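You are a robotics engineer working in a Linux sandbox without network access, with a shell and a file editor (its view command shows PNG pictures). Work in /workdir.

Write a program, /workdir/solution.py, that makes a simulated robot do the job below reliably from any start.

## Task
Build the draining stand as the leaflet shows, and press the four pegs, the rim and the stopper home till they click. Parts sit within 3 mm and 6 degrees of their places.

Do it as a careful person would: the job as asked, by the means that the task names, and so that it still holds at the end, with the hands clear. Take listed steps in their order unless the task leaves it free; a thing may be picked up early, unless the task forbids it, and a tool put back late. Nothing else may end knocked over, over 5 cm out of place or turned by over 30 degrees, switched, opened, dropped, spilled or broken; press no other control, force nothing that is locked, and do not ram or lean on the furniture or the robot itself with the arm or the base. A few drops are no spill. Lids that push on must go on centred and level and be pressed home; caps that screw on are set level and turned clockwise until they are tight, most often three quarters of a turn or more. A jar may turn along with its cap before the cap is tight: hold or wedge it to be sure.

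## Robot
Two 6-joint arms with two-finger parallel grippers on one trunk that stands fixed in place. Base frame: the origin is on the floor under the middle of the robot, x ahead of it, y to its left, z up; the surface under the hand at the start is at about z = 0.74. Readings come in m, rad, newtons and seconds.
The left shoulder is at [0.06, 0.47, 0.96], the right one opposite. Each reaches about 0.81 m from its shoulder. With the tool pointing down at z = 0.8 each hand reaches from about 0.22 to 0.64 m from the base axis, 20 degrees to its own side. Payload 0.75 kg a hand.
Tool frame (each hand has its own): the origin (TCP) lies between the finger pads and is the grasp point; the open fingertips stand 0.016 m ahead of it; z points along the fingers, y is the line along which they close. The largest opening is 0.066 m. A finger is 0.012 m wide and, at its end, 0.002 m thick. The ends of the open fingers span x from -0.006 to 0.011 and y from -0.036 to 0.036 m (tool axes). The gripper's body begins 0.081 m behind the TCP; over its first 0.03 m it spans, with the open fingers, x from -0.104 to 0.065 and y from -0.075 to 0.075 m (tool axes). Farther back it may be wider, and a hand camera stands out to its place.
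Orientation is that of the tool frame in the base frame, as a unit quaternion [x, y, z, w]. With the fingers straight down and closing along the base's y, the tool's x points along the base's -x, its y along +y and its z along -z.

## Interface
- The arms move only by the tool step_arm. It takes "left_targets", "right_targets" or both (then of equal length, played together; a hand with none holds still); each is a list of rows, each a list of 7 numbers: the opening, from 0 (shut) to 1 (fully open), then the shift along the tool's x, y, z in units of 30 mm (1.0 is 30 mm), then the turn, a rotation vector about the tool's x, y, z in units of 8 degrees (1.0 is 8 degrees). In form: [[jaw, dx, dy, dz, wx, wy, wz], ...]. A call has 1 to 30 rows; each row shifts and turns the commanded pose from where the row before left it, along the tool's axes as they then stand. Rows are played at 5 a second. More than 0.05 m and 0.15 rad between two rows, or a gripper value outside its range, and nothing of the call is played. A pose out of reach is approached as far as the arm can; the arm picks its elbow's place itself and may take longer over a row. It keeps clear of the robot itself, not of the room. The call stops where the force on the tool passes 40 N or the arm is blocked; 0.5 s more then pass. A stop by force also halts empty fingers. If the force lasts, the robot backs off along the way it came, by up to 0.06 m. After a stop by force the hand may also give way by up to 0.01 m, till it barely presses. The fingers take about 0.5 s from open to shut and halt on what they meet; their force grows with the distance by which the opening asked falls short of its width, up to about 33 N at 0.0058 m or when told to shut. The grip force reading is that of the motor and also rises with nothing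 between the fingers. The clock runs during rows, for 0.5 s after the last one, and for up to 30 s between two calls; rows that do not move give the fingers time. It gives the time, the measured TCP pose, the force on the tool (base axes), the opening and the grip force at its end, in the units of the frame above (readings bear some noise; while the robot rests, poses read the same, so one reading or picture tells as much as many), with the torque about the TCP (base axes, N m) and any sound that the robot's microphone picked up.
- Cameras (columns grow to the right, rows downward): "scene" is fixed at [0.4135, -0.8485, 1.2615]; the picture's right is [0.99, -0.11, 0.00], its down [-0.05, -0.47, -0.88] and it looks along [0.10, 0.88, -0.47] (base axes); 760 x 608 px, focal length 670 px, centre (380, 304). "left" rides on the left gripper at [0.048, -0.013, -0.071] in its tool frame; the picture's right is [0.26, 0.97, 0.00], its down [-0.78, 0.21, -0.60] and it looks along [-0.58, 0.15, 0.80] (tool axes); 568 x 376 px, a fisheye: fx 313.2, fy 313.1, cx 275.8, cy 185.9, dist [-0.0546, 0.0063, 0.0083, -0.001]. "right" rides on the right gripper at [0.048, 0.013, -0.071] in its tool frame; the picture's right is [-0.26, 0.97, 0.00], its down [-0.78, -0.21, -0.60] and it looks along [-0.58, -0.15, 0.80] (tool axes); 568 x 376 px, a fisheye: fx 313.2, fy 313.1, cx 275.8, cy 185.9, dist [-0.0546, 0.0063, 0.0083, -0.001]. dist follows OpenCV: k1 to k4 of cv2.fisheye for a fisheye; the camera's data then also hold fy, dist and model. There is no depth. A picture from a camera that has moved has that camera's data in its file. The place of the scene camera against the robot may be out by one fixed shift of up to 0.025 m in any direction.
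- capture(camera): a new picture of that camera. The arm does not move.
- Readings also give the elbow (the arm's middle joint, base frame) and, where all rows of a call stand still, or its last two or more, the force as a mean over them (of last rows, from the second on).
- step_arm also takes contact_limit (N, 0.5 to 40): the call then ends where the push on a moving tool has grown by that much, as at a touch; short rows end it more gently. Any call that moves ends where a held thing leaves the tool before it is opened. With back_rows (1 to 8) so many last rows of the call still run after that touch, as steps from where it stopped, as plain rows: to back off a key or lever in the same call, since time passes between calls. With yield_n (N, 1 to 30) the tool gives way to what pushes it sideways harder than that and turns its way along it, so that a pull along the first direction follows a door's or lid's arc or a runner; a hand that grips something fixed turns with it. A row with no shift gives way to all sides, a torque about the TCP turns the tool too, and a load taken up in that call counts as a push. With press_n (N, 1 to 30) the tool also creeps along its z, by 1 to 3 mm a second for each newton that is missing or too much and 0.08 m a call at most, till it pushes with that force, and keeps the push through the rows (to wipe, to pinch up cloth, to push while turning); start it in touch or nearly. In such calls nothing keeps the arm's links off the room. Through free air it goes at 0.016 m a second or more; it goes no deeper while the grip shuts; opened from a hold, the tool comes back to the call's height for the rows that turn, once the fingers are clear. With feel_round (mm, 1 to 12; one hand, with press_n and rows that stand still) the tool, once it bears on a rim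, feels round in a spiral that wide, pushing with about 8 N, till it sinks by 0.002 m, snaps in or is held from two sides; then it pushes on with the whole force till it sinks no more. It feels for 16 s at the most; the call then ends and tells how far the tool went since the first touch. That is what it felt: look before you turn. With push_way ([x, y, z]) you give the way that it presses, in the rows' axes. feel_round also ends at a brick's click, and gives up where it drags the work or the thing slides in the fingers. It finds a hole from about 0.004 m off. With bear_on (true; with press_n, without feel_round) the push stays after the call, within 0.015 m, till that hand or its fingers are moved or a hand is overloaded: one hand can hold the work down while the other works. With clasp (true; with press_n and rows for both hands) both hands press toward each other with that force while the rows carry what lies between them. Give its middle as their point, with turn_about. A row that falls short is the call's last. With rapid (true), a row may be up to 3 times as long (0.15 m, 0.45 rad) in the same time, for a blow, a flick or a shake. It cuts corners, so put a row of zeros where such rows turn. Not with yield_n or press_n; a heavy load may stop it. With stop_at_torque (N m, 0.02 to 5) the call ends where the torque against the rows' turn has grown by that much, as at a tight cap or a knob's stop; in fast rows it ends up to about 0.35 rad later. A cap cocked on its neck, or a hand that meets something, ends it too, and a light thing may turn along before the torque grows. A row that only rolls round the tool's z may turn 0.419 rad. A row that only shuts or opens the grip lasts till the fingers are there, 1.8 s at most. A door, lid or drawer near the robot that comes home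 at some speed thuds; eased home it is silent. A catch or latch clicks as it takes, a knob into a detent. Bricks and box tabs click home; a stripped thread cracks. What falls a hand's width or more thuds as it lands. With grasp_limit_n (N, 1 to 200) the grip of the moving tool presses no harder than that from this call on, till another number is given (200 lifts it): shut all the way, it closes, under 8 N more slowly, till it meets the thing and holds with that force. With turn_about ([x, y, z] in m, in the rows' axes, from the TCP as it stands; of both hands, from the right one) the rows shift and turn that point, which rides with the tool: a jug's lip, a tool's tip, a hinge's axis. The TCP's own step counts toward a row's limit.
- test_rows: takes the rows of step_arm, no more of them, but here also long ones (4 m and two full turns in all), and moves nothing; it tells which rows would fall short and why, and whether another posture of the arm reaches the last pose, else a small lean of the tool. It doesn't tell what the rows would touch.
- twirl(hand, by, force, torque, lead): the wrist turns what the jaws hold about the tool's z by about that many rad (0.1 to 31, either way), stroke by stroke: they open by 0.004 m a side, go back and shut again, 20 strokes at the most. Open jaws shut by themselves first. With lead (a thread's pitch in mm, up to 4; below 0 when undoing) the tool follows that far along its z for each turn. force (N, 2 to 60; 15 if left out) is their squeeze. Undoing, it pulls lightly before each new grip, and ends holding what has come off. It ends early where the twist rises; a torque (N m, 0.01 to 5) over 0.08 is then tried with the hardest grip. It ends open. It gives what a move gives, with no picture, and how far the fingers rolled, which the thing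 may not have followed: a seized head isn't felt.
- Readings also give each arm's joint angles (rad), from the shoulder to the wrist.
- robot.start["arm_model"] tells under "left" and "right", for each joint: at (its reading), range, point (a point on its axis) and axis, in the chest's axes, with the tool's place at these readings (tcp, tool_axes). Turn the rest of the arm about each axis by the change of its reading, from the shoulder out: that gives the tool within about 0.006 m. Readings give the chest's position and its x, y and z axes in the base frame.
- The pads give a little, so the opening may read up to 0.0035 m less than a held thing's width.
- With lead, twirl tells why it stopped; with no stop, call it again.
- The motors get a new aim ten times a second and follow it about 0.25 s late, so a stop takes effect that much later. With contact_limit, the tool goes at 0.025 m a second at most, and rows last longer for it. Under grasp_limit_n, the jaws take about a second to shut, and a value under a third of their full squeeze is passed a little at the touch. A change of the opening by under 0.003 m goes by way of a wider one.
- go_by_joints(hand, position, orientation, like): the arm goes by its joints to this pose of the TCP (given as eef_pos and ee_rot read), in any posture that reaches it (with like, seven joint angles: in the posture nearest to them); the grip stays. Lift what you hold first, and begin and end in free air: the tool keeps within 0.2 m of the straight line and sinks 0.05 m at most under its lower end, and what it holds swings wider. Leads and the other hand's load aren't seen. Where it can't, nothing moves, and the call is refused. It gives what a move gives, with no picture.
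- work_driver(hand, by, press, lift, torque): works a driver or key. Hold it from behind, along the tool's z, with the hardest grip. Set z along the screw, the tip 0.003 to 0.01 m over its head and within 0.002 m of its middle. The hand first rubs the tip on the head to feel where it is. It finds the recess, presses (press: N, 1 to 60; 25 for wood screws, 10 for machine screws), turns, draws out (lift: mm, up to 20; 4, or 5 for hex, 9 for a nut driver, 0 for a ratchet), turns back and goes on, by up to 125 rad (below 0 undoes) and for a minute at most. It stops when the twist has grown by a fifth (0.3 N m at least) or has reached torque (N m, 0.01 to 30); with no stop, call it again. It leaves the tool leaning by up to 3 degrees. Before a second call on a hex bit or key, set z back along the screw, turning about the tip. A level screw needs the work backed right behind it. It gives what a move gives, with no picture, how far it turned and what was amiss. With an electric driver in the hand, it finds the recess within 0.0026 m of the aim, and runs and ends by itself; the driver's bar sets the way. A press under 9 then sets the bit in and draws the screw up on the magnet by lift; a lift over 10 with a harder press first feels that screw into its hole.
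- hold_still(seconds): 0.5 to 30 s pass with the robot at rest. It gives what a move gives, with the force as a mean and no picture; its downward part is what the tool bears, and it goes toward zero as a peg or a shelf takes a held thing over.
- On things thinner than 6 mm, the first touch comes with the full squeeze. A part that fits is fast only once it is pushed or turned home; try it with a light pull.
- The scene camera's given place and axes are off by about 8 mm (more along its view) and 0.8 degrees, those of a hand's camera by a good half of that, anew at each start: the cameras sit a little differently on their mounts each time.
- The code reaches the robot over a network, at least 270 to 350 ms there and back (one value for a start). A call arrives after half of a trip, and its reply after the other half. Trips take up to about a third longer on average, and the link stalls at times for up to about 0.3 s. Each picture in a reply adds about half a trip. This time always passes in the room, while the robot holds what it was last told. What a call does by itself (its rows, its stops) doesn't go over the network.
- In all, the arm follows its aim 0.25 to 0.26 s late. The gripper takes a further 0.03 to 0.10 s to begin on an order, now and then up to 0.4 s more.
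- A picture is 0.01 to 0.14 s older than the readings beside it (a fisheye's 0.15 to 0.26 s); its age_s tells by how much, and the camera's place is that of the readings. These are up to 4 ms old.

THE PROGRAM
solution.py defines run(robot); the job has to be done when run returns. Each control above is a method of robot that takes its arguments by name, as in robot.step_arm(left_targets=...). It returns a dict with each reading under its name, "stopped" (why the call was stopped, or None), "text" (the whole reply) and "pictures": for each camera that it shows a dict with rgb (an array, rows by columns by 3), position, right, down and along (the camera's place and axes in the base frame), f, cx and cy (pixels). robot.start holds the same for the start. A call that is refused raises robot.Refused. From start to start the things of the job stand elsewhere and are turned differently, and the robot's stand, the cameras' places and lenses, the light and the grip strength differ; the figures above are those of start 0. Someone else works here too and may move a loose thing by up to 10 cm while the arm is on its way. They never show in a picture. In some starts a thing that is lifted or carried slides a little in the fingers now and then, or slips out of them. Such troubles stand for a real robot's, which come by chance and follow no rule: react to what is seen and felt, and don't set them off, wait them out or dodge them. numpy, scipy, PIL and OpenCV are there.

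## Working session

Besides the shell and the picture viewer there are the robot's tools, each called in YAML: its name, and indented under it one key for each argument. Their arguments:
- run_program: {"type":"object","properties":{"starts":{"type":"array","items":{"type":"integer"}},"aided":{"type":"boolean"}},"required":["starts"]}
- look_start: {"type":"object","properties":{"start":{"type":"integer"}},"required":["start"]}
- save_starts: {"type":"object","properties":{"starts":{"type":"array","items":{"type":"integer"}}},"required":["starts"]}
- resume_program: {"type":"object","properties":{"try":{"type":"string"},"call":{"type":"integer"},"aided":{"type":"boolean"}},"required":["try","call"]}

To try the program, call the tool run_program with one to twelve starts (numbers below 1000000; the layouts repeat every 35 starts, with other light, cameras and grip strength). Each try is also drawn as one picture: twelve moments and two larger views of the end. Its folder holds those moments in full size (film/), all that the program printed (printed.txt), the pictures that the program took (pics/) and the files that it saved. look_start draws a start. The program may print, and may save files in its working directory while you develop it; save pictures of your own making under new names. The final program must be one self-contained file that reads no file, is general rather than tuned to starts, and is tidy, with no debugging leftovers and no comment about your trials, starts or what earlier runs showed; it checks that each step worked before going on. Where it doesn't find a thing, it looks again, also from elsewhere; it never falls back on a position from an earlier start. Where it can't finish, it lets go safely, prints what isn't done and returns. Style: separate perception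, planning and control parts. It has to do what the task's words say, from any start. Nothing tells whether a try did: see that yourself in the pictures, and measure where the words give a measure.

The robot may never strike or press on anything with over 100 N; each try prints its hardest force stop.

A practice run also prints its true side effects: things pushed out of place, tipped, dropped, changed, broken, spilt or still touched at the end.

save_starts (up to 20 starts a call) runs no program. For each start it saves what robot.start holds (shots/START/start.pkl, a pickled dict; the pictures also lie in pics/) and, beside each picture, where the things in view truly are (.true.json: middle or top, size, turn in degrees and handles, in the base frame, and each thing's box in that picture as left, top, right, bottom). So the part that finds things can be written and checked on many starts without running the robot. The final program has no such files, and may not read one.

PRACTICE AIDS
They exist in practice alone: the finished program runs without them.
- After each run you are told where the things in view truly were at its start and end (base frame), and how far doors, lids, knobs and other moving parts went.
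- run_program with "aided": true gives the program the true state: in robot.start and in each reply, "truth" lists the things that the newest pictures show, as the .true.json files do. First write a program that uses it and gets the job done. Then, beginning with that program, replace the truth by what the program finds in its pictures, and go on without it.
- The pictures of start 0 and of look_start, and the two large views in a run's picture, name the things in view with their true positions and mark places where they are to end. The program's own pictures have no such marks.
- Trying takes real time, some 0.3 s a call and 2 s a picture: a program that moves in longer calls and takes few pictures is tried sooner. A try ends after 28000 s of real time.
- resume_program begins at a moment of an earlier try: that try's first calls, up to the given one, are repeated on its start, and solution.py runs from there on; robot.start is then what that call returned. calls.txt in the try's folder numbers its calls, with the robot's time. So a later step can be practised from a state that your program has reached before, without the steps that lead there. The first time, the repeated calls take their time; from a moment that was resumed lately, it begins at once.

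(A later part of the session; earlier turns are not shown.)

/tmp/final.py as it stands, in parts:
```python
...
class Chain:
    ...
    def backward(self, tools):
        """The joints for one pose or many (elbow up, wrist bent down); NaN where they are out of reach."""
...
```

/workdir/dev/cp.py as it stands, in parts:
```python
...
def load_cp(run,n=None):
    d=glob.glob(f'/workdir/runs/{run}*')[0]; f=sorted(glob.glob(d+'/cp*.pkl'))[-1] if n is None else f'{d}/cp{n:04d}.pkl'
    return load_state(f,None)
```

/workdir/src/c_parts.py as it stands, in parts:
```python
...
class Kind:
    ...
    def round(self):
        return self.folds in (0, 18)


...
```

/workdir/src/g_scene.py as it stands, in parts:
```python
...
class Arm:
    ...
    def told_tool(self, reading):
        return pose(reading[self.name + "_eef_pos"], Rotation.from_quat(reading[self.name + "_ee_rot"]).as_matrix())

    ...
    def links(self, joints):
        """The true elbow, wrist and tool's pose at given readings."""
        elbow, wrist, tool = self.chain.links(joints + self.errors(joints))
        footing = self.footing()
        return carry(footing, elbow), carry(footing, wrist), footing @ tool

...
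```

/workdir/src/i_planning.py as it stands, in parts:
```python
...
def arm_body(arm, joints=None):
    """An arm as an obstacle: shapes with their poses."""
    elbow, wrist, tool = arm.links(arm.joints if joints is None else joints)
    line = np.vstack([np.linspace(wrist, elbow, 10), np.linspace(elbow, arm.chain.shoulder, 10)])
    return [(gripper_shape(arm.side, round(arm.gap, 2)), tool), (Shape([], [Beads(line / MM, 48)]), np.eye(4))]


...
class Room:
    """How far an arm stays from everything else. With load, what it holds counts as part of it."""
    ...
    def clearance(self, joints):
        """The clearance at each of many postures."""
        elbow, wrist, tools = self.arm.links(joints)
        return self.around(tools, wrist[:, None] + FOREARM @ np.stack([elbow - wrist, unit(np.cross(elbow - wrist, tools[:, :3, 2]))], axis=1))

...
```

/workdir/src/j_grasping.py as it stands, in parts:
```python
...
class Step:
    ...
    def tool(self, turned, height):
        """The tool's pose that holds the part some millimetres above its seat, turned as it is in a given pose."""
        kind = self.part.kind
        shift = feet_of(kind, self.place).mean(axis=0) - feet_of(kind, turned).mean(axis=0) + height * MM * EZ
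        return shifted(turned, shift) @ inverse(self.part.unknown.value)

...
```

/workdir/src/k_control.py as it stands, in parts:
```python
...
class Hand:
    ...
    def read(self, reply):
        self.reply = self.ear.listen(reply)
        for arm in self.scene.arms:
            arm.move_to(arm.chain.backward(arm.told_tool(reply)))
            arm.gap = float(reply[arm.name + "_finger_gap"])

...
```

```bash
cd /workdir; cat src/g_scene.py
```

```text
from f_kinematics import *  # DEV
# ======================================================================================
# Perception, part 3: one Kalman filter over the errors of both arms and the poses of all things.
# ======================================================================================

FIT_NOISE = scatter(0.08 * MM, 0.06 * DEG)      # what no single picture can tell better
SLACK = np.array([1.2, 1.5, 1.5, 2.0, 2.0, 2.0]) * 1e-3     # rad: joint errors that the arm model misses
SLACK_RANGE = 0.35                              # rad of travel over which they change
USUAL_LOADS = np.array([0, 0.6, 0.7, 0, 0, 0])


def lying_flat(shift, yaw, rise=0.1 * MM, tilt=0.05 * DEG):
    """The covariance of a thing that rests on a level surface."""
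    return scatter((shift, shift, rise), (tilt, tilt, yaw))


class Unknown:
    """Six numbers of the belief: a pose, or a value for each joint."""

    def __init__(self, value, span):
        self.value, self.span = value, span

    def nudge(self, step):
        self.value = nudged(self.value, step) if self.value.ndim == 2 else self.value + step


class Belief:
    """The covariance of all unknowns. Rows say how a step depends on the steps of all unknowns."""

    def __init__(self):
        self.unknowns, self.covariance = [], np.zeros((0, 0))

    def add(self, value, covariance):
        size = len(self.covariance)
        self.covariance = np.pad(self.covariance, (0, 6))
        self.unknowns.append(Unknown(value, slice(size, size + 6)))
        self.loosen(self.unknowns[-1], covariance)
        return self.unknowns[-1]

    def state(self):
        return self.covariance.copy(), [unknown.value for unknown in self.unknowns]

    def restore(self, state):
        self.covariance = state[0].copy()
        for unknown, value in zip(self.unknowns, state[1]):
            unknown.value = value

    def rows(self, *terms):
        rows = np.zeros((6, len(self.covariance)))
        for unknown, matrix in terms:
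            rows[:, unknown.span] += matrix
        return rows

    def spread(self, rows):
        return rows @ self.covariance @ rows.T

    def loosen(self, unknown, covariance, keep=1.0):
        """Keeps a share of an unknown's error and adds a new one."""
        self.covariance[unknown.span] *= keep
        self.covariance[:, unknown.span] *= keep
        self.covariance[unknown.span, unknown.span] += covariance

    def rewrite(self, unknown, value, rows):
        """Gives an unknown a new meaning, as a function of the others."""
        across, own = rows @ self.covariance, self.spread(rows)
        self.covariance[unknown.span], self.covariance[:, unknown.span] = across, across.T
        self.covariance[unknown.span, unknown.span] = own
        unknown.value = value

    def learn(self, rows, information, evidence, noise):
        """Takes in a measurement of a step, given as its information matrix and vector."""
        across = self.covariance @ rows.T
        mix = np.linalg.inv(np.eye(6) + information @ (rows @ across + noise))
        change = across @ mix @ evidence
        self.covariance -= across @ mix @ information @ across.T
        self.covariance = (self.covariance + self.covariance.T) / 2
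        for unknown in self.unknowns:
            unknown.nudge(change[unknown.span])


class Arm:
    """Where an arm truly is at given readings: its joints' offsets, its stand and its camera's mount."""

    def __init__(self, name, start, belief):
        self.name, self.belief = name, belief
        self.side = 1 if name == "left" else -1
        self.chain = Chain(start["arm_model"][name], np.array(start["chest position"], float))
        self.lens = Picture(start["pictures"][name])
        self.lens.pose, self.cast = inverse(self.told_tool(start)) @ self.lens.told, np.zeros(2)
        self.lens.block_out(finger_hulls(OPENING))
        self.stand = belief.add(pose(self.chain.shoulder), 0)
        self.offsets, self.sag, self.slack = (belief.add(np.zeros(6), 0) for _ in range(3))
        self.mount = belief.add(self.lens.pose, scatter(4.5 * MM, 0.3 * DEG))
        self.joints, self.gap = self.chain.backward(self.told_tool(start)), OPENING
        self.distrust()

    def distrust(self):
        """Keeps the estimates of the arm's errors but forgets how sure they were."""
        self.belief.loosen(self.stand, scatter(8 * MM, 0.7 * DEG), keep=0)
        self.belief.loosen(self.offsets, np.diag(np.array([25, 25, 25, 45, 45, 45]) ** 2 * 1e-6), keep=0)
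        self.belief.loosen(self.sag, np.diag(np.array([1e-3, 15, 15, 15, 15, 1e-3]) ** 2 * 1e-6), keep=0)
        self.belief.loosen(self.slack, np.diag(SLACK ** 2), keep=0)

    def told_tool(self, reading):
        return pose(reading[self.name + "_eef_pos"], Rotation.from_quat(reading[self.name + "_ee_rot"]).as_matrix())

    def move_to(self, joints):
        keep = np.exp(-norm(joints - self.joints) / SLACK_RANGE)
        self.belief.loosen(self.slack, np.diag(SLACK ** 2) * (1 - keep ** 2), keep)
        self.slack.value = self.slack.value * keep
        self.joints = joints

    def loads(self, joints):
        """How hard gravity turns each joint, between -1 and 1."""
        upper, fore = np.sin(joints[..., 1] + self.chain.crook), np.sin(joints[..., 1] + joints[..., 2])
        roll, pitch, zero = self.chain.sense * joints[..., 3], joints[..., 4], np.zeros_like(upper)
        level = np.cos(joints[..., 1] + joints[..., 2])
        hand = fore * np.cos(pitch) + level * np.sin(pitch) * np.cos(roll)
        return np.stack([zero, 0.55 * upper + 0.35 * fore + 0.1 * hand, 0.75 * fore + 0.25 * hand,
                         -fore * np.sin(pitch) * np.sin(roll), fore * np.cos(pitch) * np.cos(roll) + level * np.sin(pitch), zero], axis=-1)

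    def errors(self, joints):
        return self.offsets.value + self.slack.value + self.sag.value * (self.loads(joints) - USUAL_LOADS)

    def footing(self):
        return self.stand.value @ pose(-self.chain.shoulder)

    def links(self, joints):
        """The true elbow, wrist and tool's pose at given readings."""
        elbow, wrist, tool = self.chain.links(joints + self.errors(joints))
        footing = self.footing()
        return carry(footing, elbow), carry(footing, wrist), footing @ tool

    def tool(self, joints=None):
        return self.links(self.joints if joints is None else joints)[2]

    def camera(self):
        return self.tool() @ self.mount.value

    def solve(self, tools):
        """The readings at which the tool truly is at one pose or many; NaN where it cannot get there."""
        true = self.chain.backward(inverse(self.footing()) @ tools)
        return true - self.errors(true - self.errors(true))

    def tool_rows(self, point):
        """How the tool's step about a point depends on the arm's unknowns."""
        joints = self.joints + self.errors(self.joints)
        turning = lever(self.tool()[:3, 3], point) @ in_axes(self.stand.value[:3, :3]) @ self.chain.jacobian(joints)
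        return self.belief.rows((self.stand, lever(self.stand.value[:3, 3], point)), (self.offsets, turning),
                                (self.slack, turning), (self.sag, turning * (self.loads(self.joints) - USUAL_LOADS)))

    def riding_rows(self, unknown, point):
        """The same for a frame that rides on the tool."""
        tool = self.tool()
        own = lever(carry(tool, unknown.value[:3, 3]), point) @ in_axes(tool[:3, :3])
        return self.tool_rows(point) + self.belief.rows((unknown, own))

    def hulls(self):
        """The gripper and the forearm as convex pieces in the base frame."""
        elbow, wrist, tool = self.links(self.joints)
        cube = corners(30, 30, -30, 30) * MM
        return [carry(tool, hull) for hull in finger_hulls(self.gap) + body_hulls(self.side)] \
            + [np.vstack([cube + wrist, cube + elbow])]


class Thing:
    """A thing of the job. Its unknown is its pose in the base frame or, while it is held, in the tool's."""

    def __init__(self, kind, belief):
        self.kind, self.shape, self.belief = kind, kind.shape, belief
        self.unknown = belief.add(np.eye(4), 0)
        self.found, self.holder, self.rests_on, self.taken_from = False, None, None, np.eye(4)
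        self.toppled = False        # whether it has ever been found lying

    @property
    def pose(self):
        return self.holder.tool() @ self.unknown.value if self.holder else self.unknown.value

    @property
    def middle(self):
        return carry(self.pose, self.shape.middle)

    def rows(self, point):
        if self.holder:
            return self.holder.riding_rows(self.unknown, point)
        return self.belief.rows((self.unknown, lever(self.pose[:3, 3], point)))

    def play(self, covariance, pivot=None, place=None):
        """The covariance of the thing's step from that of a motion about a pivot; a round thing has no spin."""
        place = self.pose if place is None else place
        middle = carry(place, self.shape.middle)
        to_middle, unspun = lever(middle if pivot is None else pivot, middle), np.eye(6)
        if self.kind.folds == 0:
            unspun[3:, 3:] -= 0.99 * np.outer(place[:3, 2], place[:3, 2])
        matrix = lever(middle, place[:3, 3]) @ unspun @ to_middle
        return matrix @ covariance @ matrix.T

    def spin(self, place, angle):
        """The covariance of a turn about its own axis, for a round thing that shows it."""
        axis = np.r_[0, 0, 0, place[:3, 2]] * (self.kind.folds > 2)
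        return np.outer(axis, axis) * angle ** 2

    def sliding(self, shift, angle):
        """The covariance of a held thing's step as it slides and turns between the pads."""
        tool = self.holder.tool()
        axes = in_axes(tool[:3, :3])
        return self.play(axes @ scatter(np.array([1, 0.1, 1]) * shift, np.array([0.35, 1, 0.35]) * angle) @ axes.T, carry(tool, PINCH))

    def doubts(self):
        """Ever wider covariances of a step that the thing may have made unseen."""
        if self.holder:
            return [self.sliding(3 * MM, 6 * DEG), self.sliding(8 * MM, 18 * DEG)]
        if self.kind in CARRIERS:
            return [lying_flat(4 * MM, 2 * DEG), lying_flat(14 * MM, 4 * DEG), lying_flat(40 * MM, 2 * DEG)]
        if self.rests_on:
            return [self.play(scatter(2 * MM, 3 * DEG))]
        return [self.play(lying_flat(4 * MM, 6 * DEG, 1.5 * MM, 2 * DEG)) + self.spin(self.pose, 5 * DEG),
                self.play(lying_flat(12 * MM, 20 * DEG, 3 * MM, 4 * DEG)) + self.spin(self.pose, 7 * DEG)]

    def expect(self, place, covariance, beside=None):
        """Starts afresh from a pose, which may be known only against another thing."""
        self.found, self.holder, self.rests_on = True, None, None
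        self.belief.rewrite(self.unknown, place, beside.rows(place[:3, 3]) if beside else self.belief.rows())
        self.belief.loosen(self.unknown, covariance)

    def attach(self, arm):
        place, tool = self.pose, arm.tool()
        rows = in_axes(tool[:3, :3].T) @ (self.rows(place[:3, 3]) - arm.tool_rows(place[:3, 3]))
        self.belief.rewrite(self.unknown, inverse(tool) @ place, rows)
        self.holder, self.rests_on, self.taken_from = arm, None, place

    def turn_over(self):
        """Swaps the ends of a thing whose outline is the same either way."""
        old, new = self.unknown.value, self.unknown.value @ pose(2 * self.shape.middle, UPTURNED)
        self.belief.rewrite(self.unknown, new, self.belief.rows((self.unknown, lever(old[:3, 3], new[:3, 3]))))

    def lose(self):
        """Keeps only the place where the thing last was."""
        self.unknown.value = self.pose
        self.found, self.holder, self.rests_on = False, None, None

    def detach(self):
        place = self.pose
        self.belief.rewrite(self.unknown, place, self.rows(place[:3, 3]))
        self.holder = None


@dataclass(eq=False)
class View:
    """A picture with the arm that took it and the readings of both arms at that time."""
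    picture: Picture
    arm: Arm
    postures: dict
    fits: dict

    @cached_property
    def blobs(self):
        return Blobs(self.picture)

    def coloured(self, colour):
        """How well each pixel fits a colour; steel is told by its perforations."""
        return np.minimum(5 * self.blobs.map(STEEL, 4), 1) if colour == STEEL else self.picture.colours[colour]


class Scene:
    """All that is known about the arms and the things."""

    def __init__(self, start):
        belief = self.belief = Belief()
        self.left, self.right = self.arms = [Arm(name, start, belief) for name in ("left", "right")]
        kinds = [BASE, MAT, HOOP_HOLDER, PEG_HOLDER, BAR, SLEEVE, RIM, GRID, STOPPER] + [RAIL] * 2 + [HOOP] * 6 + [PEG] * 4
        self.things = [Thing(kind, belief) for kind in kinds]
        self.base, self.mat, self.hoop_holder, self.peg_holder, self.bar, self.sleeve, self.rim, self.grid, self.stopper = self.things[:9]
        self.rails, self.hoops, self.pegs = self.things[9:11], self.things[11:17], self.things[17:]
        self.holders = [self.hoop_holder, self.peg_holder]
        self.loose_parts = [self.bar, *self.rails, self.sleeve, self.rim, self.grid, self.stopper]
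        self.searching, self.noise = True, FIT_NOISE      # while a search is on, things may stand anywhere

    def other(self, arm):
        return self.right if arm is self.left else self.left

    def held(self, arm):
        return next((thing for thing in self.things if thing.holder is arm), None)

    def free_arms(self):
        return [arm for arm in self.arms if not self.held(arm)]

    def level(self, points):
        """The height of the mat or the table under points."""
        local = np.abs(carry(inverse(self.mat.pose), points))
        on_mat = (local[..., 0] < MAT.shape.high[0]) & (local[..., 1] < MAT.shape.high[1])
        return np.where(on_mat, MAT_TOP, TABLE_TOP)

    def riders(self, thing):
        """A thing and the parts that sit on it."""
        return [thing] + [part for part in self.known() if part.rests_on is thing]

    def stand(self):
        return self.riders(self.base)

    def shake(self, things, covariance, motion=np.eye(4)):
        """Moves things together, and allows for a further step of the first one that takes the others along."""
        spread = np.zeros((len(self.belief.covariance), 6))
        for thing in things:
            if thing.holder:
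                spread[thing.unknown.span] = in_axes(thing.holder.tool()[:3, :3].T)
            else:
                self.belief.rewrite(thing.unknown, motion @ thing.pose, in_axes(motion[:3, :3]) @ thing.rows(thing.pose[:3, 3]))
                spread[thing.unknown.span] = lever(things[0].pose[:3, 3], thing.pose[:3, 3])
        self.belief.covariance += spread @ covariance @ spread.T

    def known(self, *but):
        return [thing for thing in self.things if thing.found and thing not in but]

    @contextmanager
    def without(self, things):
        """Plans as though some known things were not there."""
        for thing in things:
            thing.found = False
        try:
            yield
        finally:
            for thing in things:
                thing.found = True

    @contextmanager
    def search(self):
        self.searching = True
        try:
            yield
        finally:
            self.searching = False

    def bodies(self, *but):
        return [(thing.shape, thing.pose) for thing in self.known(*but)]

    def surroundings(self):
        return [(shape, self.mat.pose) for shape in SURROUNDINGS if self.mat.found]

    def view(self, arm, data):
        return View(Picture(data, arm.cast), arm, {each: (each.joints, each.gap) for each in self.arms}, {})

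    def enter(self, view):
        """Puts the arms where they were for a view, and its camera where it is now believed to have been."""
        for arm, (joints, gap) in view.postures.items():
            arm.move_to(joints)
            arm.gap = gap
        view.picture.pose = view.arm.camera()
        view.picture.block_out([hull for arm in self.arms for hull in arm.hulls()[:6 if arm is view.arm else None]])

    def against_camera(self, view, thing):
        point = thing.pose[:3, 3]
        return thing.rows(point) - view.arm.riding_rows(view.arm.mount, point)

    def fit(self, view, thing, doubt=0):
        """How a thing fits a view that has been entered; nothing is learnt from it yet."""
        view.picture.pose = view.arm.camera()
        covariance = self.belief.spread(self.against_camera(view, thing)) + self.noise + doubt
        return align(view.picture, thing.shape, thing.pose, covariance, self.bodies(thing), view.blobs)

    def accept(self, view, thing, fit):
        evidence = fit.information @ difference(fit.pose, thing.pose) + fit.pull
        self.belief.learn(self.against_camera(view, thing), fit.information, evidence, self.noise)
        view.picture.pose = view.arm.camera()

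    def learn_from(self, views, things):
        for view, thing in itertools.product(views, things):
            fit = view.fits[thing] = self.fit(view, thing)
            if convincing(fit):
                self.accept(view, thing, fit)

    def observe(self, views, *suspects):
        """Learns from all that the views of one moment show, the surest things first; the suspects may have moved."""
        for view in views:
            self.enter(view)
        self.learn_from(views, self.known(*(rider for thing in suspects for rider in self.riders(thing))))
        for thing in suspects:
            if thing is self.stopper and not thing.rests_on:
                self.tell_ends(views, thing)
            self.track(views, thing)
            self.learn_from(views, self.riders(thing))
        for view in views: hook('observed', self, view)  # DEV

    def support(self, views, thing):
        """How many edge samples of a thing and its riders some views bear out, and what share of those on show."""
        return tally([self.fit(view, rider) for view in views for rider in self.riders(thing)])

    def tell_ends(self, views, thing):
        """Turns over a thing whose ends have the same outline, if some views bear that out better."""
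        def lead():
            return sum(2 * fit.found - fit.shown for view in views if (fit := self.fit(view, thing, thing.doubts()[0])))

        before = lead()
        thing.turn_over()
        if lead() < max(before, 10) + 3.5:
            thing.turn_over()
        else: hook('say', f'   TURNED ROUND {before}')  # DEV

    def taken(self, thing, place):
        """Whether a pose of a thing is filled by a known thing that looks like it."""
        points = carry(place, thing.shape.skin[::2])
        return any(np.mean(shape.distance(carry(inverse(other), points)) < 2 * MM) > 0.35
                   for shape, other in self.bodies(thing) if shape.colours & thing.shape.colours)

    def track(self, views, thing):
        """Tries whether a thing has moved by one of ever wider doubts, and keeps what all the views bear out best."""
        before = chosen = self.belief.state()
        found, agreement = self.support(views, thing)
        was, old = (found, agreement), thing.pose  # DEV
        for doubt, view in itertools.product(thing.doubts(), views):
            if found > 12 and agreement > 0.85:
                break
            self.belief.restore(before)
            fit = self.fit(view, thing, doubt)
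            if convincing(fit):
                self.shake(self.riders(thing), doubt)
                self.accept(view, thing, fit)
                more, better = self.support(views, thing)
                if more * better > 1.2 * found * agreement + 2:
                    chosen, found, agreement = self.belief.state(), more, better
        self.belief.restore(chosen)
        if chosen is not before: hook('say', f'   MOVED {thing.kind.name} {difference(thing.pose, old) * np.repeat([1e3, 1 / DEG], 3)} {was[0]:.0f} {was[1]:.2f} -> {found:.0f} {agreement:.2f}')  # DEV
        hook('tracked', self, thing, found, agreement)  # DEV

    def shows(self, views, thing):
        """Whether some observed views bear out that a thing is where it is believed to be."""
        agreement = tally([view.fits[rider] for view in views for rider in self.riders(thing)])[1]
        return any(convincing(view.fits[thing]) for view in views) and (thing.kind not in CARRIERS or agreement > 0.55)

    def fit_mount(self, arm, views):
        """Finds the camera's place on the gripper from the outlines of the open fingers."""
        data = dict(views[0].picture.data, rgb=np.median([view.picture.rgb for view in views], axis=0))
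        picture = Picture(data)
        picture.colours[BLACK] = ramp(picture.smooth.max(axis=2), 100, 60)
        rows = -self.belief.rows((arm.mount, lever(arm.mount.value[:3, 3], np.zeros(3))))
        for noise in (scatter(1 * MM, 0.3 * DEG), FIT_NOISE):
            picture.pose = arm.mount.value
            fit = refine(picture, FINGERS, np.eye(4), np.eye(4), self.belief.spread(rows) + FIT_NOISE, (), (45, 30, 18, 10, 5, 3, 2))
            self.belief.learn(rows, fit.information, fit.information @ difference(fit.pose, np.eye(4)) + fit.pull, noise)
        arm.lens.pose = arm.mount.value
        arm.lens.block_out(finger_hulls(OPENING) + finger_hulls(OPENING - 6 * MM))


def convincing(fit):
    return fit is not None and fit.agreement > 0.45 and fit.found > 12 and fit.surprise < 7


def tally(fits):
    """The number of edge samples that some fits found in their places, and their share of all on show."""
    found, shown = (sum(getattr(fit, name) for fit in fits if fit) for name in ("found", "shown"))
    return found, found / max(shown, 1)


def hook(*args):  # DEV
    for f in HOOKS: f(*args)  # DEV
HOOKS = []  # DEV
```

```bash
cd /workdir; cat src/c_parts.py; cat dev/cp.py; cat dev/lg.py
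```

```text
from b_shapes import *  # DEV
# ======================================================================================
# The kit and the gripper, in millimetres.
# ======================================================================================


def slab(half_x, half_y, low, high, colour, spacing=3.1, x=0, y=0, outline=(OUTLINE, 1.0), crease=0.6):
    profile = [(-3, low), (0, low), (0, high), (-3, high)]
    return Sweep(rectangle(half_x, half_y, spacing, 0, x, y), profile, colour, {2: crease} if crease else None, outline)


def mat_shape(half_x=158.8, half_y=398.0, thickness=12.0):
    return Shape([slab(half_x, half_y, -thickness, 0, BLUE, 6.3, crease=0)], [Block(half_x, half_y, -thickness, 0)])


def hoop_holder_shape(half_x=50.0, half_y=105.0, wall=30.0, height=22.0):
    middles = (wall / 2 - half_x, half_x - wall / 2)
    return Shape([slab(wall / 2, half_y, 0, height, WOOD, 3.3, x) for x in middles],
                 [Block(wall / 2, half_y, 0, height, x) for x in middles] + [Block(half_x, half_y, 0, 4)])


def peg_holder_shape(half_x=25.0, half_y=95.0, height=22.0):
    return Shape([slab(half_x, half_y, 0, height, WOOD, 3.3)], [Block(half_x, half_y, 0, height)])


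def base_shape(half_x=145.0, half_y=100.0, corner=13.0, wall=17.0, undercut=3.1, floor=6.5,
               row_x=-33.9, rail_y=36.7, bar_y=-62.0, stud=3.7, stud_top=19.6,
               cup_x=103.9, cup_y=44.8, cup=32.6, cup_bore=28.6, cup_top=19.4,
               spout_x=103.8, spout_y=-54.7, spout_bore=4.0, spout_top=19.3):
    studs = [(row_x + end, y) for end in (-92, 92) for y in (rail_y - 35, rail_y + 35, bar_y)] + [(cup_x, cup_y)]
    side = [(-5, 0), (-undercut, 0), (0, wall - 2), (-1, wall), (-4, wall)]
    drawing = [Sweep(rectangle(half_x, half_y, 3.1, corner), side, WHITE),
               Sweep(circle(60, cup_x, cup_y), [(cup, floor), (cup, cup_top), (cup_bore, cup_top), (cup_bore, floor)],
                     WHITE, {1: 0.4, 2: 0.4}, None),
               Holes([(spout_x, spout_y, spout_top)], EZ, spout_bore, WHITE, count=24)]
    drawing += [Sweep(circle(10, x, y), [(stud, floor), (stud, stud_top), (0, stud_top)], WHITE, {1: 0.3}, None) for x, y in studs]
    solids = [Block(half_x - 4, half_y - 4, 0, floor), Tube(cup_bore, cup, 0, cup_top, cup_x, cup_y),
              Tube(0, 7, 0, spout_top - 1, spout_x, spout_y)]
    solids += [Block(2, half_y - 5, 3, wall - 0.5, side * (half_x - 2.5)) for side in (1, -1)]
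    solids += [Block(half_x - 5, 2, 3, wall - 0.5, 0, side * (half_y - 2.5)) for side in (1, -1)]
    return Shape(drawing, solids + [Tube(0, 4, 0, stud_top, x, y) for x, y in studs])


def drilled_shape(half_y, height, holes, hole, end_hole, sunk, colour):
    mouths = Holes([(x, 0, height - sunk) for x in (*holes, -92, 92)], EZ, [hole] * len(holes) + [end_hole] * 2, colour)
    return Shape([slab(102, half_y, 0, height, colour, 2.6), mouths], [Block(102, half_y, 0, height)])


RAIL_HOLES = (-70, -42, -14, 14, 42, 70)
BAR_HOLES = (-66, -22, 22, 66)


def rail_shape(half_y=11.0, height=18.0, hole=4.36, end_hole=4.33, sunk=1.0):
    return drilled_shape(half_y, height, RAIL_HOLES, hole, end_hole, sunk, WOOD)


def bar_shape(half_y=14.0, height=20.0, hole=6.32, end_hole=4.35, sunk=0.7):
    return drilled_shape(half_y, height, BAR_HOLES, hole, end_hole, sunk, BROWN)


def hoop_shape(half=35.0, wire=4.0, top=90.0):
    spring = top - wire - half
    leg, angle = np.linspace(3, spring, 20), np.linspace(0, np.pi, 42)[1:-1]
    line = np.vstack([np.c_[0 * leg - half, 0 * leg, leg], np.c_[-half * np.cos(angle), 0 * angle, spring + half * np.sin(angle)],
                      np.c_[0 * leg + half, 0 * leg, leg[::-1]]])
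    feet = [Sweep(circle(10, x), [(0, 0), (wire - 1, 0), (wire, 1)], GREEN) for x in (-half, half)]
    return Shape([Wire(line, wire, GREEN)] + feet, [Beads(line, wire)])


def peg_shape(shaft=6.0, cap=6.9, cap_low=85.0, cap_high=96.5, tip=3.9, length=100.0, point=4.5):
    return Shape([Sweep(circle(16), [(0, 0), (point, 0), (shaft, 2), (shaft, cap_low)], WOOD),
                  Sweep(circle(20), [(shaft, cap_low), (cap, cap_low), (cap, cap_high), (tip, length), (0, length)], GREEN)],
                 [Tube(0, shaft, 0, length - 2), Tube(0, cap, cap_low, cap_high), Tube(0, tip, 0, length)])


def grid_shape(radius=24.5, ring=20.0, hub=8.8, bore=4.5, height=7.8):
    return Shape([Sweep(circle(56), [(ring, 0), (radius, 0), (radius, height), (ring, height)], GREEN, {2: 0.5}),
                  Sweep(circle(40), [(radius, height), (ring, height), (ring, 0)], GREEN, {1: 0.6}, None),
                  Sweep(circle(20), [(hub, 0), (hub, height), (bore, height), (bore, 0)], GREEN, {1: 0.5, 2: 1.0}, None)],
                 [Tube(0, radius, 0, height - 0.5)])


def sleeve_shape(radius=28.5, bore=25.5, height=85.0, first_row=20.5, row_pitch=11.0, spot=2.0):
    bearings = [(k + row / 2) * 2 * np.pi / 18 for row in range(5) for k in range(18)]
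    axes = np.c_[np.cos(bearings), np.sin(bearings), np.zeros(90)]
    centres = radius * axes + np.outer(np.repeat(first_row + row_pitch * np.arange(5), 18), EZ)
    wall = [(bore, 1), (bore, 0), (radius, 0), (radius, height), (bore, height), (bore, height - 1)]
    return Shape([Sweep(circle(64), wall, STEEL, {1: 0.5, 2: 0.5, 3: 1.0, 4: 1.0}, (SEAM, 0.25)),
                  Holes(centres, axes, spot, STEEL, SPOT, 0.7, 4)], [Tube(bore, radius, 0, height)])


def rim_shape(flange=28.8, spigot=25.0, bore=22.0, shoulder=7.3, height=15.4):
    profile = [(bore, 1), (bore, 0), (spigot, 0), (spigot, shoulder), (flange, shoulder), (flange, height), (bore, height), (bore, 1)]
    return Shape([Sweep(circle(56), profile, GREEN, {5: 0.6}, (OUTLINE, 1.0)),
                  Sweep(circle(48), [(flange, height), (bore, height), (bore, 0)], GREEN, {1: 0.7}, None)],
                 [Tube(bore, spigot, 0, height), Tube(bore, flange, shoulder, height)])


def stopper_shape(radius=12.0, top=9.6, height=20.0, shoulder=17.6, bore=7.3):
    return Shape([Sweep(circle(36), [(bore, 0), (radius, 0), (radius, shoulder), (top, height), (0, height)], BLACK),
                  Holes([(0, 0, 0)], -EZ, bore, BLACK, weight=0.7)], [Tube(0, radius, 0, shoulder), Tube(0, top, 0, height)])


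UPRIGHT, ON_SIDE, UPTURNED = about_x(0), about_x(np.pi / 2), about_x(np.pi)


@dataclass
class Hold:
    """A place to grip a thing: a point on it, the width there, and how far past it the fingertips go.

    The fingers close along the y of the hold's axes. They come down its z, or lean about its y.
    From a shallow hold they sink on a little, as far as what lies under the thing lets them.
    To a skewed hold they come turned by the skew, and the thing turns to their pads as they shut.
    """
    point: tuple
    width: float
    depth: float
    cost: float = 0.0
    axes: np.ndarray = field(default_factory=UPRIGHT.copy)
    skew: np.ndarray = field(default_factory=UPRIGHT.copy)

    @property
    def shallow(self):
        return self.depth < 2

    def yielding(self):
        """The motion of the thing, in its own frame, as the fingers shut."""
        point = pose(np.array(self.point) * MM, self.axes)
        return point @ pose(rotation=self.skew) @ inverse(point)


@dataclass(eq=False)
class Kind:
    """A kind of thing. folds: how often it looks the same in a turn about z (0: round)."""
    name: str
    shape: Shape
    colour: int
    folds: int
    rests: tuple = (UPRIGHT,)           # how it may lie on a level surface, the handiest way first
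    holds: tuple = ()
    fallen_holds: tuple = ()            # further ones, for when it does not stand upright
    entry: float = 0.0                  # mm from where it first meets its seat to where it is home
    clicks: bool = False
    feet: tuple = ((0, 0, 0),)          # the points that have to meet the seat
    drop: float = 0.0                   # mm above its seat at which the fingers have no more room and let go
    topples: float = 0.0                # a tilt from which it falls upright, if it cannot be turned back otherwise

    @property
    def round(self):
        return self.folds in (0, 18)


def bar_kind(name, shape, colour):
    """A bar is gripped across, best in its middle; by its top alone where it lies close to the mat's edge."""
    width, height = 2 * shape.high[1] / MM, shape.high[2] / MM
    holds = (*(Hold((x, 0, height / 2 + 1), width, 5, abs(x) / 25) for x in (0, -14, 14, -28, 28, -42, 42)),
             *(Hold((x, 0, height - 1.5), width, 2.5, 1.2 + abs(x) / 20) for x in (0, -14, 14)))
    fallen = tuple(Hold((x, -side * (width / 2 - 4), height / 2), height, 3, abs(x) / 25, about_x(side * np.pi / 2))
                   for x in (0, -28, 28) for side in (1, -1))
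    return Kind(name, shape, colour, 2, (UPRIGHT, ON_SIDE), holds, fallen, 14, feet=((-92, 0, 0), (92, 0, 0)), topples=40 * DEG)


def hoop_kind():
    """A hoop is gripped at its top; a fallen one by a leg, or else anywhere round its wire."""
    holds = tuple(Hold((0, 0, 86), 8, 7, abs(roll) / 70, about_x(roll * DEG)) for roll in (0, -18, 18, -32, 32))
    leg = about_y(np.pi / 2)
    stations = (((35, 0, 50), leg, 1.0), ((35, 0, 22), leg, 1.6), ((24.7, 0, 75.7), about_y(np.pi / 4), 1.6), ((0, 0, 86), UPRIGHT, 1.6))
    fallen = (*(Hold(point, 8, 1.5, cost, axes @ about_x(k * np.pi / 4)) for point, axes, cost in stations for k in range(8)),
              *(Hold((35, 0, 50), 8, -1.5, 1.1, leg @ about_x(side * np.pi / 2)) for side in (1, -1)))
    return Kind("hoop", hoop_shape(), GREEN, 2, (ON_SIDE,), holds, fallen, 17.5, feet=((-35, 0, 0), (35, 0, 0)))


MAT = Kind("mat", mat_shape(), BLUE, 2)
HOOP_HOLDER = Kind("hoop holder", hoop_holder_shape(), WOOD, 2)
PEG_HOLDER = Kind("peg holder", peg_holder_shape(), WOOD, 2)
BASE = Kind("base", base_shape(), WHITE, 1)
RAIL, BAR, HOOP = bar_kind("rail", rail_shape(), WOOD), bar_kind("peg bar", bar_shape(), BROWN), hoop_kind()
PEG = Kind("peg", peg_shape(), WOOD, 0, (ON_SIDE,), (Hold((0, 0, 91), 13.8, 4), Hold((0, 0, 74), 12, 4, 0.2)),
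           (Hold((0, 0, 74), 12, 0.5, 0.6), *(Hold((0, 0, z), 12, 3, 1.0) for z in (55, 35, 15))), 16, True)
GRID = Kind("grid", grid_shape(), GREEN, 0, holds=(Hold((0, 0, 4.8), 49, 2.5), Hold((0, 0, 7.3), 49, 2.5, 0.3)), entry=14, drop=11.5)
SLEEVE = Kind("sleeve", sleeve_shape(), STEEL, 18, (UPRIGHT, ON_SIDE), (Hold((0, 0, 72), 57, 6), Hold((0, 0, 52), 57, 6, 0.3)),
              (Hold((0, 0, 13), 57, 6, 0.1), Hold((0, 0, 33), 57, 6, 0.3)), 14)
RIM = Kind("rim", rim_shape(), GREEN, 0, (UPRIGHT, UPTURNED), (Hold((0, 0, 12), 57.6, 3),), (Hold((0, 0, 11), 57.6, 1),), 7.5, True, topples=72 * DEG)
STOPPER = Kind("stopper", stopper_shape(), BLACK, 0, (UPRIGHT, ON_SIDE, UPTURNED), (Hold((0, 0, 12), 24, 4),), entry=14, clicks=True)

CARRIERS = (BASE, HOOP_HOLDER, PEG_HOLDER)

WALL_HOLDS = [Hold((x, y, 12.5), 4, 3.5, axes=about_z(facing)) for x, y, facing in
              ((0, -97.5, 0), (0, 97.5, 0), (-143, 0, np.pi / 2), (143, 0, np.pi / 2))]

# In the mat's frame: the room that the leaflet on its easel may take up, the wall, the side table and the table's front edge.
EASEL = Shape([], [Block(150, 215, -12, 70, 365), Block(130, 215, -12, 290, 385)])
SURROUNDINGS = (EASEL, Shape([], [Block(900, 100, -12, 900, 0, 702)]), Shape([], [Block(500, 200, -12, 130, 350, -785)]))
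TABLE_FRONT = -0.18

# How the kit is laid out: roughly where the mat lies, the base and the holders on the mat, the hoops and pegs in their holders.
MAT_PLACE = pose((0.48, 0.05, 0.752))
BASE_PLACE = flat_pose(0.0457, 0, 0, -np.pi / 2)
HOOP_HOLDER_PLACE, PEG_HOLDER_PLACE = pose((0.0707, 0.2798, 0)), pose((0.1057, -0.2797, 0))
HOOP_SLOTS = [pose((0, (36 * k - 90) * MM, 4 * MM)) for k in range(6)]
PEG_SLOTS = [pose((0, (67.5 - 45 * k) * MM, 4 * MM)) for k in range(4)]

# Where the parts belong, in the frame of the base.
FLOOR, ROW_X, RAIL_Y, BAR_Y, CUP, SPOUT = 6.8, -34.1, 36.8, -61.8, (103.9, 44.8), (103.8, -54.7)


def seat(x, y, z, yaw=0.0):
    return flat_pose(x * MM, y * MM, z * MM, yaw)


RAIL_SEATS = [seat(ROW_X, RAIL_Y + side, FLOOR) for side in (35, -35)]
HOOP_SEATS = [seat(ROW_X + x, RAIL_Y, FLOOR + 0.7, np.pi / 2) for x in RAIL_HOLES[::-1]]
GRID_SEAT = SLEEVE_SEAT = seat(*CUP, FLOOR)
RIM_SEAT = seat(*CUP, FLOOR + 77.5)
STOPPER_SEAT = seat(*SPOUT, FLOOR)
BAR_SEAT = seat(ROW_X, BAR_Y, FLOOR)
PEG_SEATS = [seat(ROW_X + x, BAR_Y, FLOOR + 3.9) for x in BAR_HOLES]

TABLE_TOP = 0.74
MAT_TOP = TABLE_TOP + 0.012

OPENING = 0.066
FINGER_END = 15.6 * MM
PINCH = np.array([4, 0, 11]) * MM       # the middle of the fingertips' pads in the tool's frame


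def corners(half_x, half_y, low, high, x=0, y=0):
    return np.array(list(itertools.product((x - half_x, x + half_x), (y - half_y, y + half_y), (low, high))), float)


def finger_hulls(gap):
    """Both fingers as the corners of convex pieces, in the tool's frame."""
    middle = [(x, y, -35) for x in (-19.2, 19.1) for y in (5, 24)]
    wedge = [(x, y, 15.6) for x in (-1, 8.9) for y in (0, 2)] + middle
    angle = np.arange(12) * np.pi / 6
    bulge = [(x, y, z) for x, z in (*zip(15 + 13.5 * np.cos(angle), -51.5 + 13.5 * np.sin(angle)), (23.1, -44)) for y in (7, 26.2)]
    root = middle + [(x, y, -85) for x in (-30, 20) for y in (7, 26.2)]
    return [(np.array(piece) * MM + (0, gap / 2, 0)) * (1, side, 1) for piece in (wedge, bulge, root) for side in (1, -1)]


def body_hulls(side):
    """The slide, the housing, the motor and the hand's camera; side is 1 for the left hand."""
    camera = [(x, (y - 14) * side, z) for x, z in ((65, -80), (52, -69), (54, -93), (24, -84), (24, -90)) for y in (-10, 10)]
    return [corners(*box) * MM for box in ((24, 72, -111, -81), (29, 24, -140, -83, -75), (32, 32, -200, -111))] + [np.array(camera) * MM]


class FingerEdges:
    """The outlines of the open fingers as their own camera sees them."""

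    def edges(self, eye):
        lines = (((8.87, 2.1, 15.6), (19.1, 24, -35), 14, (0, 1, 1)), ((8.87, 0.07, 15.6), (-1, 0.07, 15.6), 5, (0, -1, 1)),
                 ((-1, 0.07, 15.6), (-19, 5, -35), 14, (0, -1, 0)))
        pieces = []
        for (a, b, count, outward), side in itertools.product(lines, (1, -1)):
            mirror, way = np.array([1, side, 1]), np.subtract(b, a)
            points = (a + np.linspace(0.1, 0.85, count)[:, None] * way) * MM + (0, OPENING / 2, 0)
            pieces.append(Edges.of(points * mirror, unit(way) * mirror, -unit(outward) * mirror, BLACK, OUTLINE))
        return pieces


FINGERS = Shape([FingerEdges()], [Block(1, 1, -200, -199)])
from live import *
def load_cp(run,n=None):
    d=glob.glob(f'/workdir/runs/{run}*')[0]; f=sorted(glob.glob(d+'/cp*.pkl'))[-1] if n is None else f'{d}/cp{n:04d}.pkl'
    return load_state(f,None)
"""lg.py RUN 89-91,232: what the log holds at some calls"""
from live import *
d=glob.glob(f'/workdir/runs/{sys.argv[1]}*')[0]; log=rec.read(d+'/log.pkl'); base=int(os.environ.get('B',0))
for part in sys.argv[2].split(','):
    a,b=(part.split('-')*2)[:2] if '-' in part else (part,part)
    for n in range(int(a),int(b)+1):
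        nm,kw,r=log[n-base]
        if nm!='step_arm': print(n,nm,kw.get('camera'),r.get('heard','')); continue
        s='left' if 'left_targets' in kw else 'right'
        print(n,s,len(kw[s+'_targets']),'rows t',round(r['time_s'],1),'pos',np.array(r[s+'_eef_pos'])*1e3,'gap',round(r[s+'_finger_gap']*1e3,1),'grip',r[s+'_grasp_force'],'F',r[s+'_contact_force'],'J',np.array(r[s+'_joint angles'])[[0,1,3,4,5,6]],r.get('heard',''),(r['stopped'] or '')[:90])
```

```bash
cd /workdir/dev; ls ../runs/015_start44 | head -30; python lg.py 015_start44 128-137 | cut -c1-260; cat live.py
```

```text
calls.txt
cp0034.pkl
cp0078.pkl
cp0099.pkl
cp0117.pkl
cp0220.pkl
cp0274.pkl
cp0322.pkl
cp0368.pkl
cp0392.pkl
film
film.png
log.pkl
obs.pkl
ov
pics
printed.txt
say.txt
solution.py
trail.txt
128 left 9 rows t 311.7 pos [530.   46.7 937.1] gap 66.0 grip 0.0 F [0.6, -1.7, -2.4] J [ 0.74  0.76  0.87 -0.04  1.08  0.76]  
129 left 18 rows t 316.5 pos [461.7  97.7 915.8] gap 66.0 grip 0.1 F [0.6, 0.1, -2.3] J [ 0.68  0.58  1.24  0.22  1.12 -1.  ]  
130 capture left 
131 left 10 rows t 320.4 pos [539.5 157.5 917.7] gap 66.0 grip 0.1 F [-1.7, -1.4, -2.6] J [ 0.46  0.53  1.4   0.47  0.81 -1.67]  
132 capture left 
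133 left 21 rows t 326.6 pos [483.8  26.3 911.2] gap 66.0 grip 0.1 F [7.8, -8.6, 2.3] J [ 0.82  0.82  0.82 -0.05  1.23  0.41]  
134 capture left 
135 right 26 rows t 331.9 pos [371.1  -1.8 861.5] gap 65.9 grip 0.0 F [-3.7, -3.9, 1.2] J [ 0.93  0.68  1.24  0.17  1.   -0.52]  stopped in row 16 (right hand): the arm was blocked (hand on the other arm); the commanded
136 left 7 rows t 334.3 pos [504.8  41.6 942.5] gap 66.0 grip 0.1 F [-1.7, 1.6, 0.2] J [ 0.78  0.81  0.72 -0.05  1.31  0.43]  
137 right 7 rows t 336.6 pos [361.7  -3.5 876.6] gap 65.9 grip 0.1 F [5.3, 7.6, -0.4] J [ 0.94  0.67  1.2   0.16  1.11 -0.49]  
"""development wrapper: logs replies, draws overlays, keeps checkpoints; RESUME names a checkpoint file"""
import os; os.environ['OMP_NUM_THREADS']=os.environ['OPENBLAS_NUM_THREADS']='1'
from vis import *
import rec,traceback,io
KINDS={k.name:k for k in (MAT,HOOP_HOLDER,PEG_HOLDER,BASE,RAIL,BAR,HOOP,PEG,GRID,SLEEVE,RIM,STOPPER)}
class P(pickle.Pickler):
    def persistent_id(s,o):
        if isinstance(o,Kind): return 'k'+o.name
        if isinstance(o,Shape): return next(('s'+k.name for k in KINDS.values() if k.shape is o),None)
        if isinstance(o,(rec.Rec,rec.Replay)): return 'robot'
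        if isinstance(o,Blobs): return 'none'
def load_state(fn,robot):
    class U(pickle.Unpickler):
        def persistent_load(s,i): return robot if i=='robot' else None if i=='none' else KINDS[i[1:]] if i[0]=='k' else KINDS[i[1:]].shape
    return U(open(fn,'rb')).load()
def go(robot,resume=None,base=0,job=None,out='.',save=True):
    R=robot if isinstance(robot,rec.Replay) else rec.Rec(robot); say=open(out+'/say.txt','w',buffering=1); os.makedirs(out+'/ov',exist_ok=True); t0=time.time(); c0=time.process_time(); obs=open(out+'/obs.pkl','wb')
    def on(name,*a):
        n=R.n+base
        if name=='say': print(n,a[0],file=say)
        elif name=='observed' and B.stretches:
            S,v=a; fits=v.fits
            if not hasattr(v,'n'): v.n=n-(1 if R.last==[v.arm.name,S.other(v.arm).name] else 0)
            cv2.imwrite(f'{out}/ov/{v.n:04d}{v.arm.name[0]}.jpg',draw(v.picture,fits,1.5,f'{v.n} {v.arm.name}'),[1,85])
            pickle.dump(dict(n=v.n-base,arm=v.arm.name,cam=v.picture.pose,blocked=np.packbits(v.picture.blocked),things=[(t.kind.name,t.found,t.pose,t.holder and t.holder.name,t.rests_on is S.base,f.agreement if f else None,f.found if f else 0,f.share if f else 0) for t in S.things for f in [fits.get(t)]]),obs); obs.flush()
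            last[v.arm.name]=fits
        elif name=='checkpoint':
            print(n,'== checkpoint',a[1].kind.name if a[1] else '',f'real {time.time()-t0:.0f} cpu {time.process_time()-c0:.0f}',file=say)
            if save: P(open(f'{out}/cp{n:04d}.pkl','wb')).dump(a[0])
        elif name=='held':
            b,t,seen=a; f=last[t.holder.name].get(t); print(n,f'   held {f.agreement if f else -1:.2f} gap {t.holder.gap*1e3:.1f}',file=say)
        elif name=='report':
            b,st,tag=a; e=st.errors(); arm=st.part.holder; ag=' '.join(f'{k[0]}{f[st.part].agreement:.2f}' for k,f in last.items() if f.get(st.part)) if tag[:4] in('over','left') else ''
            print(n,f'   {tag}: miss {e[0]*1e3:.2f} h {e[1]*1e3:.1f} tilt {e[2]/DEG:.1f} {ag}',(f'F {np.array(b.hands[arm].reply[arm.name+"_contact_force"])} gap {arm.gap*1e3:.1f}' if arm else ''),file=say)
        elif name=='found': print(n,'   found',a[1].kind.name,round(a[2],2),a[1].middle*1e3,f'T{angle_between(a[1].pose[:3,2],EZ)/DEG:.0f}',file=say)
        elif name=='tracked': trail.write(f'{n} tracked {a[1].kind.name} {a[2]:.0f} {a[3]:.2f}\n')
        elif name=='trail': trail.write(f'{n} {a[0].arm.name} odd {a[1]:.1f} {a[2]*1e3}\n')
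    last={}; trail=open(out+'/trail.txt','w',buffering=1)
    HOOKS[:]=[on]
    B=load_state(resume,R) if resume else Builder(R)
    try: (job or Builder.work)(B)
    except rec.End: pass
    except Exception: print(traceback.format_exc()[-1500:],file=say); print('CRASH',R.n+base,traceback.format_exc()[-200:])
    on('checkpoint',B,None)
    return B
Scene.searching=False; Thing.toppled=False
def inject(B,p,kinds=None,seed=None,later=0.1):
    """practice only: opens the fingers somewhere on a carry"""
    rnd=np.random.default_rng(seed or int(abs(B.scene.left.joints[0])*1e4)); play,travel=Hand.play,Hand.travel; state={'on':False}; count={}
    def travel2(s,goal,gap=None):
        t=s.scene.held(s.arm)
        if t and norm(s.arm.tool(goal)[:3,3]-s.arm.tool()[:3,3])>0.06 and (kinds is None or t.kind in kinds):
            count[t]=count.get(t,0)+1; state['on']=rnd.random()<(p if count[t]==1 else later if count[t]<4 else 0)
        travel(s,goal,gap)
    def play2(s,aims,jaws):
        if not state['on']: return play(s,aims,jaws)
        state['on']=False; k=int(rnd.uniform(.05,.85)*(len(aims)-3)); j=min((s.width+.012)/OPENING,1)
        hook('say',f'INJECT drop of {s.scene.held(s.arm).kind.name} at row {k}/{len(aims)}')
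        play(s,list(aims[:k+2])+[aims[k+1]]*3,[0]*k+[j]*5); play(s,[s.aim]*2,[0,0])
    Hand.play,Hand.travel=play2,travel2
```

```bash
cd /workdir/dev; cat > x8.py <<'E'
from cp import *
B=load_cp('015_start44',117); S=B.scene; log=rec.read('/workdir/runs/015_start44/log.pkl')
for n in (134,135):
    nm,kw,r=log[n]
    if nm!='step_arm': r=log[n-1][2]
    for a in S.arms: a.joints=a.chain.backward(a.told_tool(r)); a.gap=0.066
    print(n,[ (a.name,a.joints, a.tool()[:3,3]*1e3) for a in S.arms])
    R=Room(S,S.right); R.obstacles=arm_body(S.left); R.floor=0
    print('clear',R.clearance(S.right.joints[None]))
    R=Room(S,S.left); R.obstacles=arm_body(S.right); R.floor=0
    print('clear',R.clearance(S.left.joints[None]))
    for a in S.arms: print(a.name,[x*1e3 for x in a.links(a.joints)[:2]], a.tool()[:3,:3])
print(log[135][2]['text'][:900])
nm,kw,r=log[135]; print(np.round(kw['right_targets'],2))
E
python x8.py 2>&1 | cut -c1-400
```

```text
134 [('left', array([ 0.82,  0.82,  0.82, -0.05,  1.23,  0.41]), array([485.71,  28.24, 911.74])), ('right', array([ 1.17,  0.74,  1.3 , -0.61,  0.87,  0.22]), array([361.84,  18.64, 829.7 ]))]
clear [0.03]
clear [0.04]
left [array([ 237.41,  285.51, 1123.03]), array([ 443.35,   68.25, 1102.76])] [[-0.91  0.36  0.21]
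 [ 0.32  0.93 -0.2 ]
 [-0.27 -0.11 -0.96]]
right [array([ 162.41, -249.53, 1142.44]), array([ 270.23,   -5.17, 1005.56])] [[-0.22 -0.86  0.46]
 [-0.94  0.31  0.12]
 [-0.24 -0.41 -0.88]]
135 [('left', array([ 0.8 ,  0.81,  0.82, -0.05,  1.21,  0.42]), array([495.97,  34.95, 913.16])), ('right', array([ 0.93,  0.68,  1.24,  0.17,  1.  , -0.52]), array([372.57,   0.02, 866.7 ]))]
clear [-0.01]
clear [-0.01]
left [array([ 240.71,  289.33, 1123.72]), array([ 450.86,   76.15, 1103.31])] [[-0.92  0.33  0.23]
 [ 0.29  0.94 -0.21]
 [-0.28 -0.12 -0.95]]
right [array([ 204.73, -289.16, 1157.43]), array([ 376.78,  -65.44, 1055.34])] [[-0.2  -0.98 -0.02]
 [-0.93  0.19  0.33]
 [-0.32  0.09 -0.94]]
time_s: 331.9
left_eef_pos: [0.494, 0.0329, 0.9126]
left_ee_rot: [0.192, 0.97, -0.063, 0.133]
left_contact_force: [4.5, -4.9, 1.4]
left_torque: [0.02, 0.11, 0.01]
left_finger_gap: 0.066
left_grasp_force: 0.0
left_joint angles: [0.805, 0.815, 0.0, 0.817, -0.054, 1.218, 0.424]
left_elbow: [0.2437, 0.2851, 1.1232]
right_eef_pos: [0.3711, -0.0018, 0.8615]
right_ee_rot: [-0.629, 0.766, 0.099, 0.091]
right_contact_force: [-3.7, -3.9, 1.2]
right_torque: [0.22, -0.13, -0.03]
right_finger_gap: 0.0659
right_grasp_force: 0.0
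right_joint angles: [0.932, 0.681, 0.0, 1.236, 0.175, 1.005, -0.52]
right_elbow: [0.2015, -0.2777, 1.1569]
right hand out of reach, approached as far as the arm can: row 16 (row 16: the arm would meet the other arm; short by 0.006 m and 0.035 rad)
right joints allow a turn about the tool's z of: [3.491, -2.443]
chest position: [0.0002, -0.0001, 0.9602]
chest axes: [[1.0, 0.0, 0
[[ 1.   -0.15 -0.56 -0.39 -0.16 -0.08  0.2 ]
 [ 1.    0.15 -0.22  0.06 -0.2   0.12  0.09]
 [ 1.    0.14 -0.22  0.05 -0.22  0.11  0.09]
 [ 1.    0.13 -0.22  0.04 -0.23  0.09  0.09]
 [ 1.    0.12 -0.23  0.02 -0.25  0.07  0.09]
 [ 1.    0.11 -0.23 -0.   -0.26  0.05  0.09]
 [ 1.    0.1  -0.23 -0.02 -0.27  0.03  0.09]
 [ 1.    0.08 -0.23 -0.05 -0.28  0.01  0.09]
 [ 1.    0.07 -0.22 -0.07 -0.28 -0.02  0.08]
 [ 1.    0.05 -0.22 -0.09 -0.28 -0.05  0.08]
 [ 1.    0.03 -0.21 -0.12 -0.28 -0.07  0.07]
 [ 1.    0.01 -0.2  -0.14 -0.27 -0.1   0.06]
 [ 1.   -0.   -0.19 -0.16 -0.26 -0.12  0.05]
 [ 1.   -0.02 -0.18 -0.17 -0.24 -0.14  0.04]
 [ 1.   -0.03 -0.17 -0.18 -0.23 -0.15  0.03]
 [ 1.   -0.04 -0.16 -0.19 -0.22 -0.16  0.02]
 [ 1.   -0.05 -0.15 -0.2  -0.2  -0.17  0.02]
 [ 1.   -0.06 -0.14 -0.21 -0.18 -0.18  0.01]
 [ 1.   -0.07 -0.13 -0.21 -0.17 -0.19  0.  ]
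 [ 1.   -0.08 -0.13 -0.22 -0.16 -0.2  -0.  ]
 [ 1.   -0.09 -0.12 -0.22 -0.14 -0.2  -0.01]
 [ 1.   -0.12 -0.15 -0.3  -0.17 -0.27 -0.02]
 [ 1.   -0.04 -0.04 -0.09 -0.05 -0.08 -0.01]
 [ 1.    0.    0.    0.    0.    0.    0.  ]
 [ 1.    0.    0.    0.    0.    0.    0.  ]
 [ 1.    0.21 -0.03  0.28 -0.06  0.11  0.06]]
```

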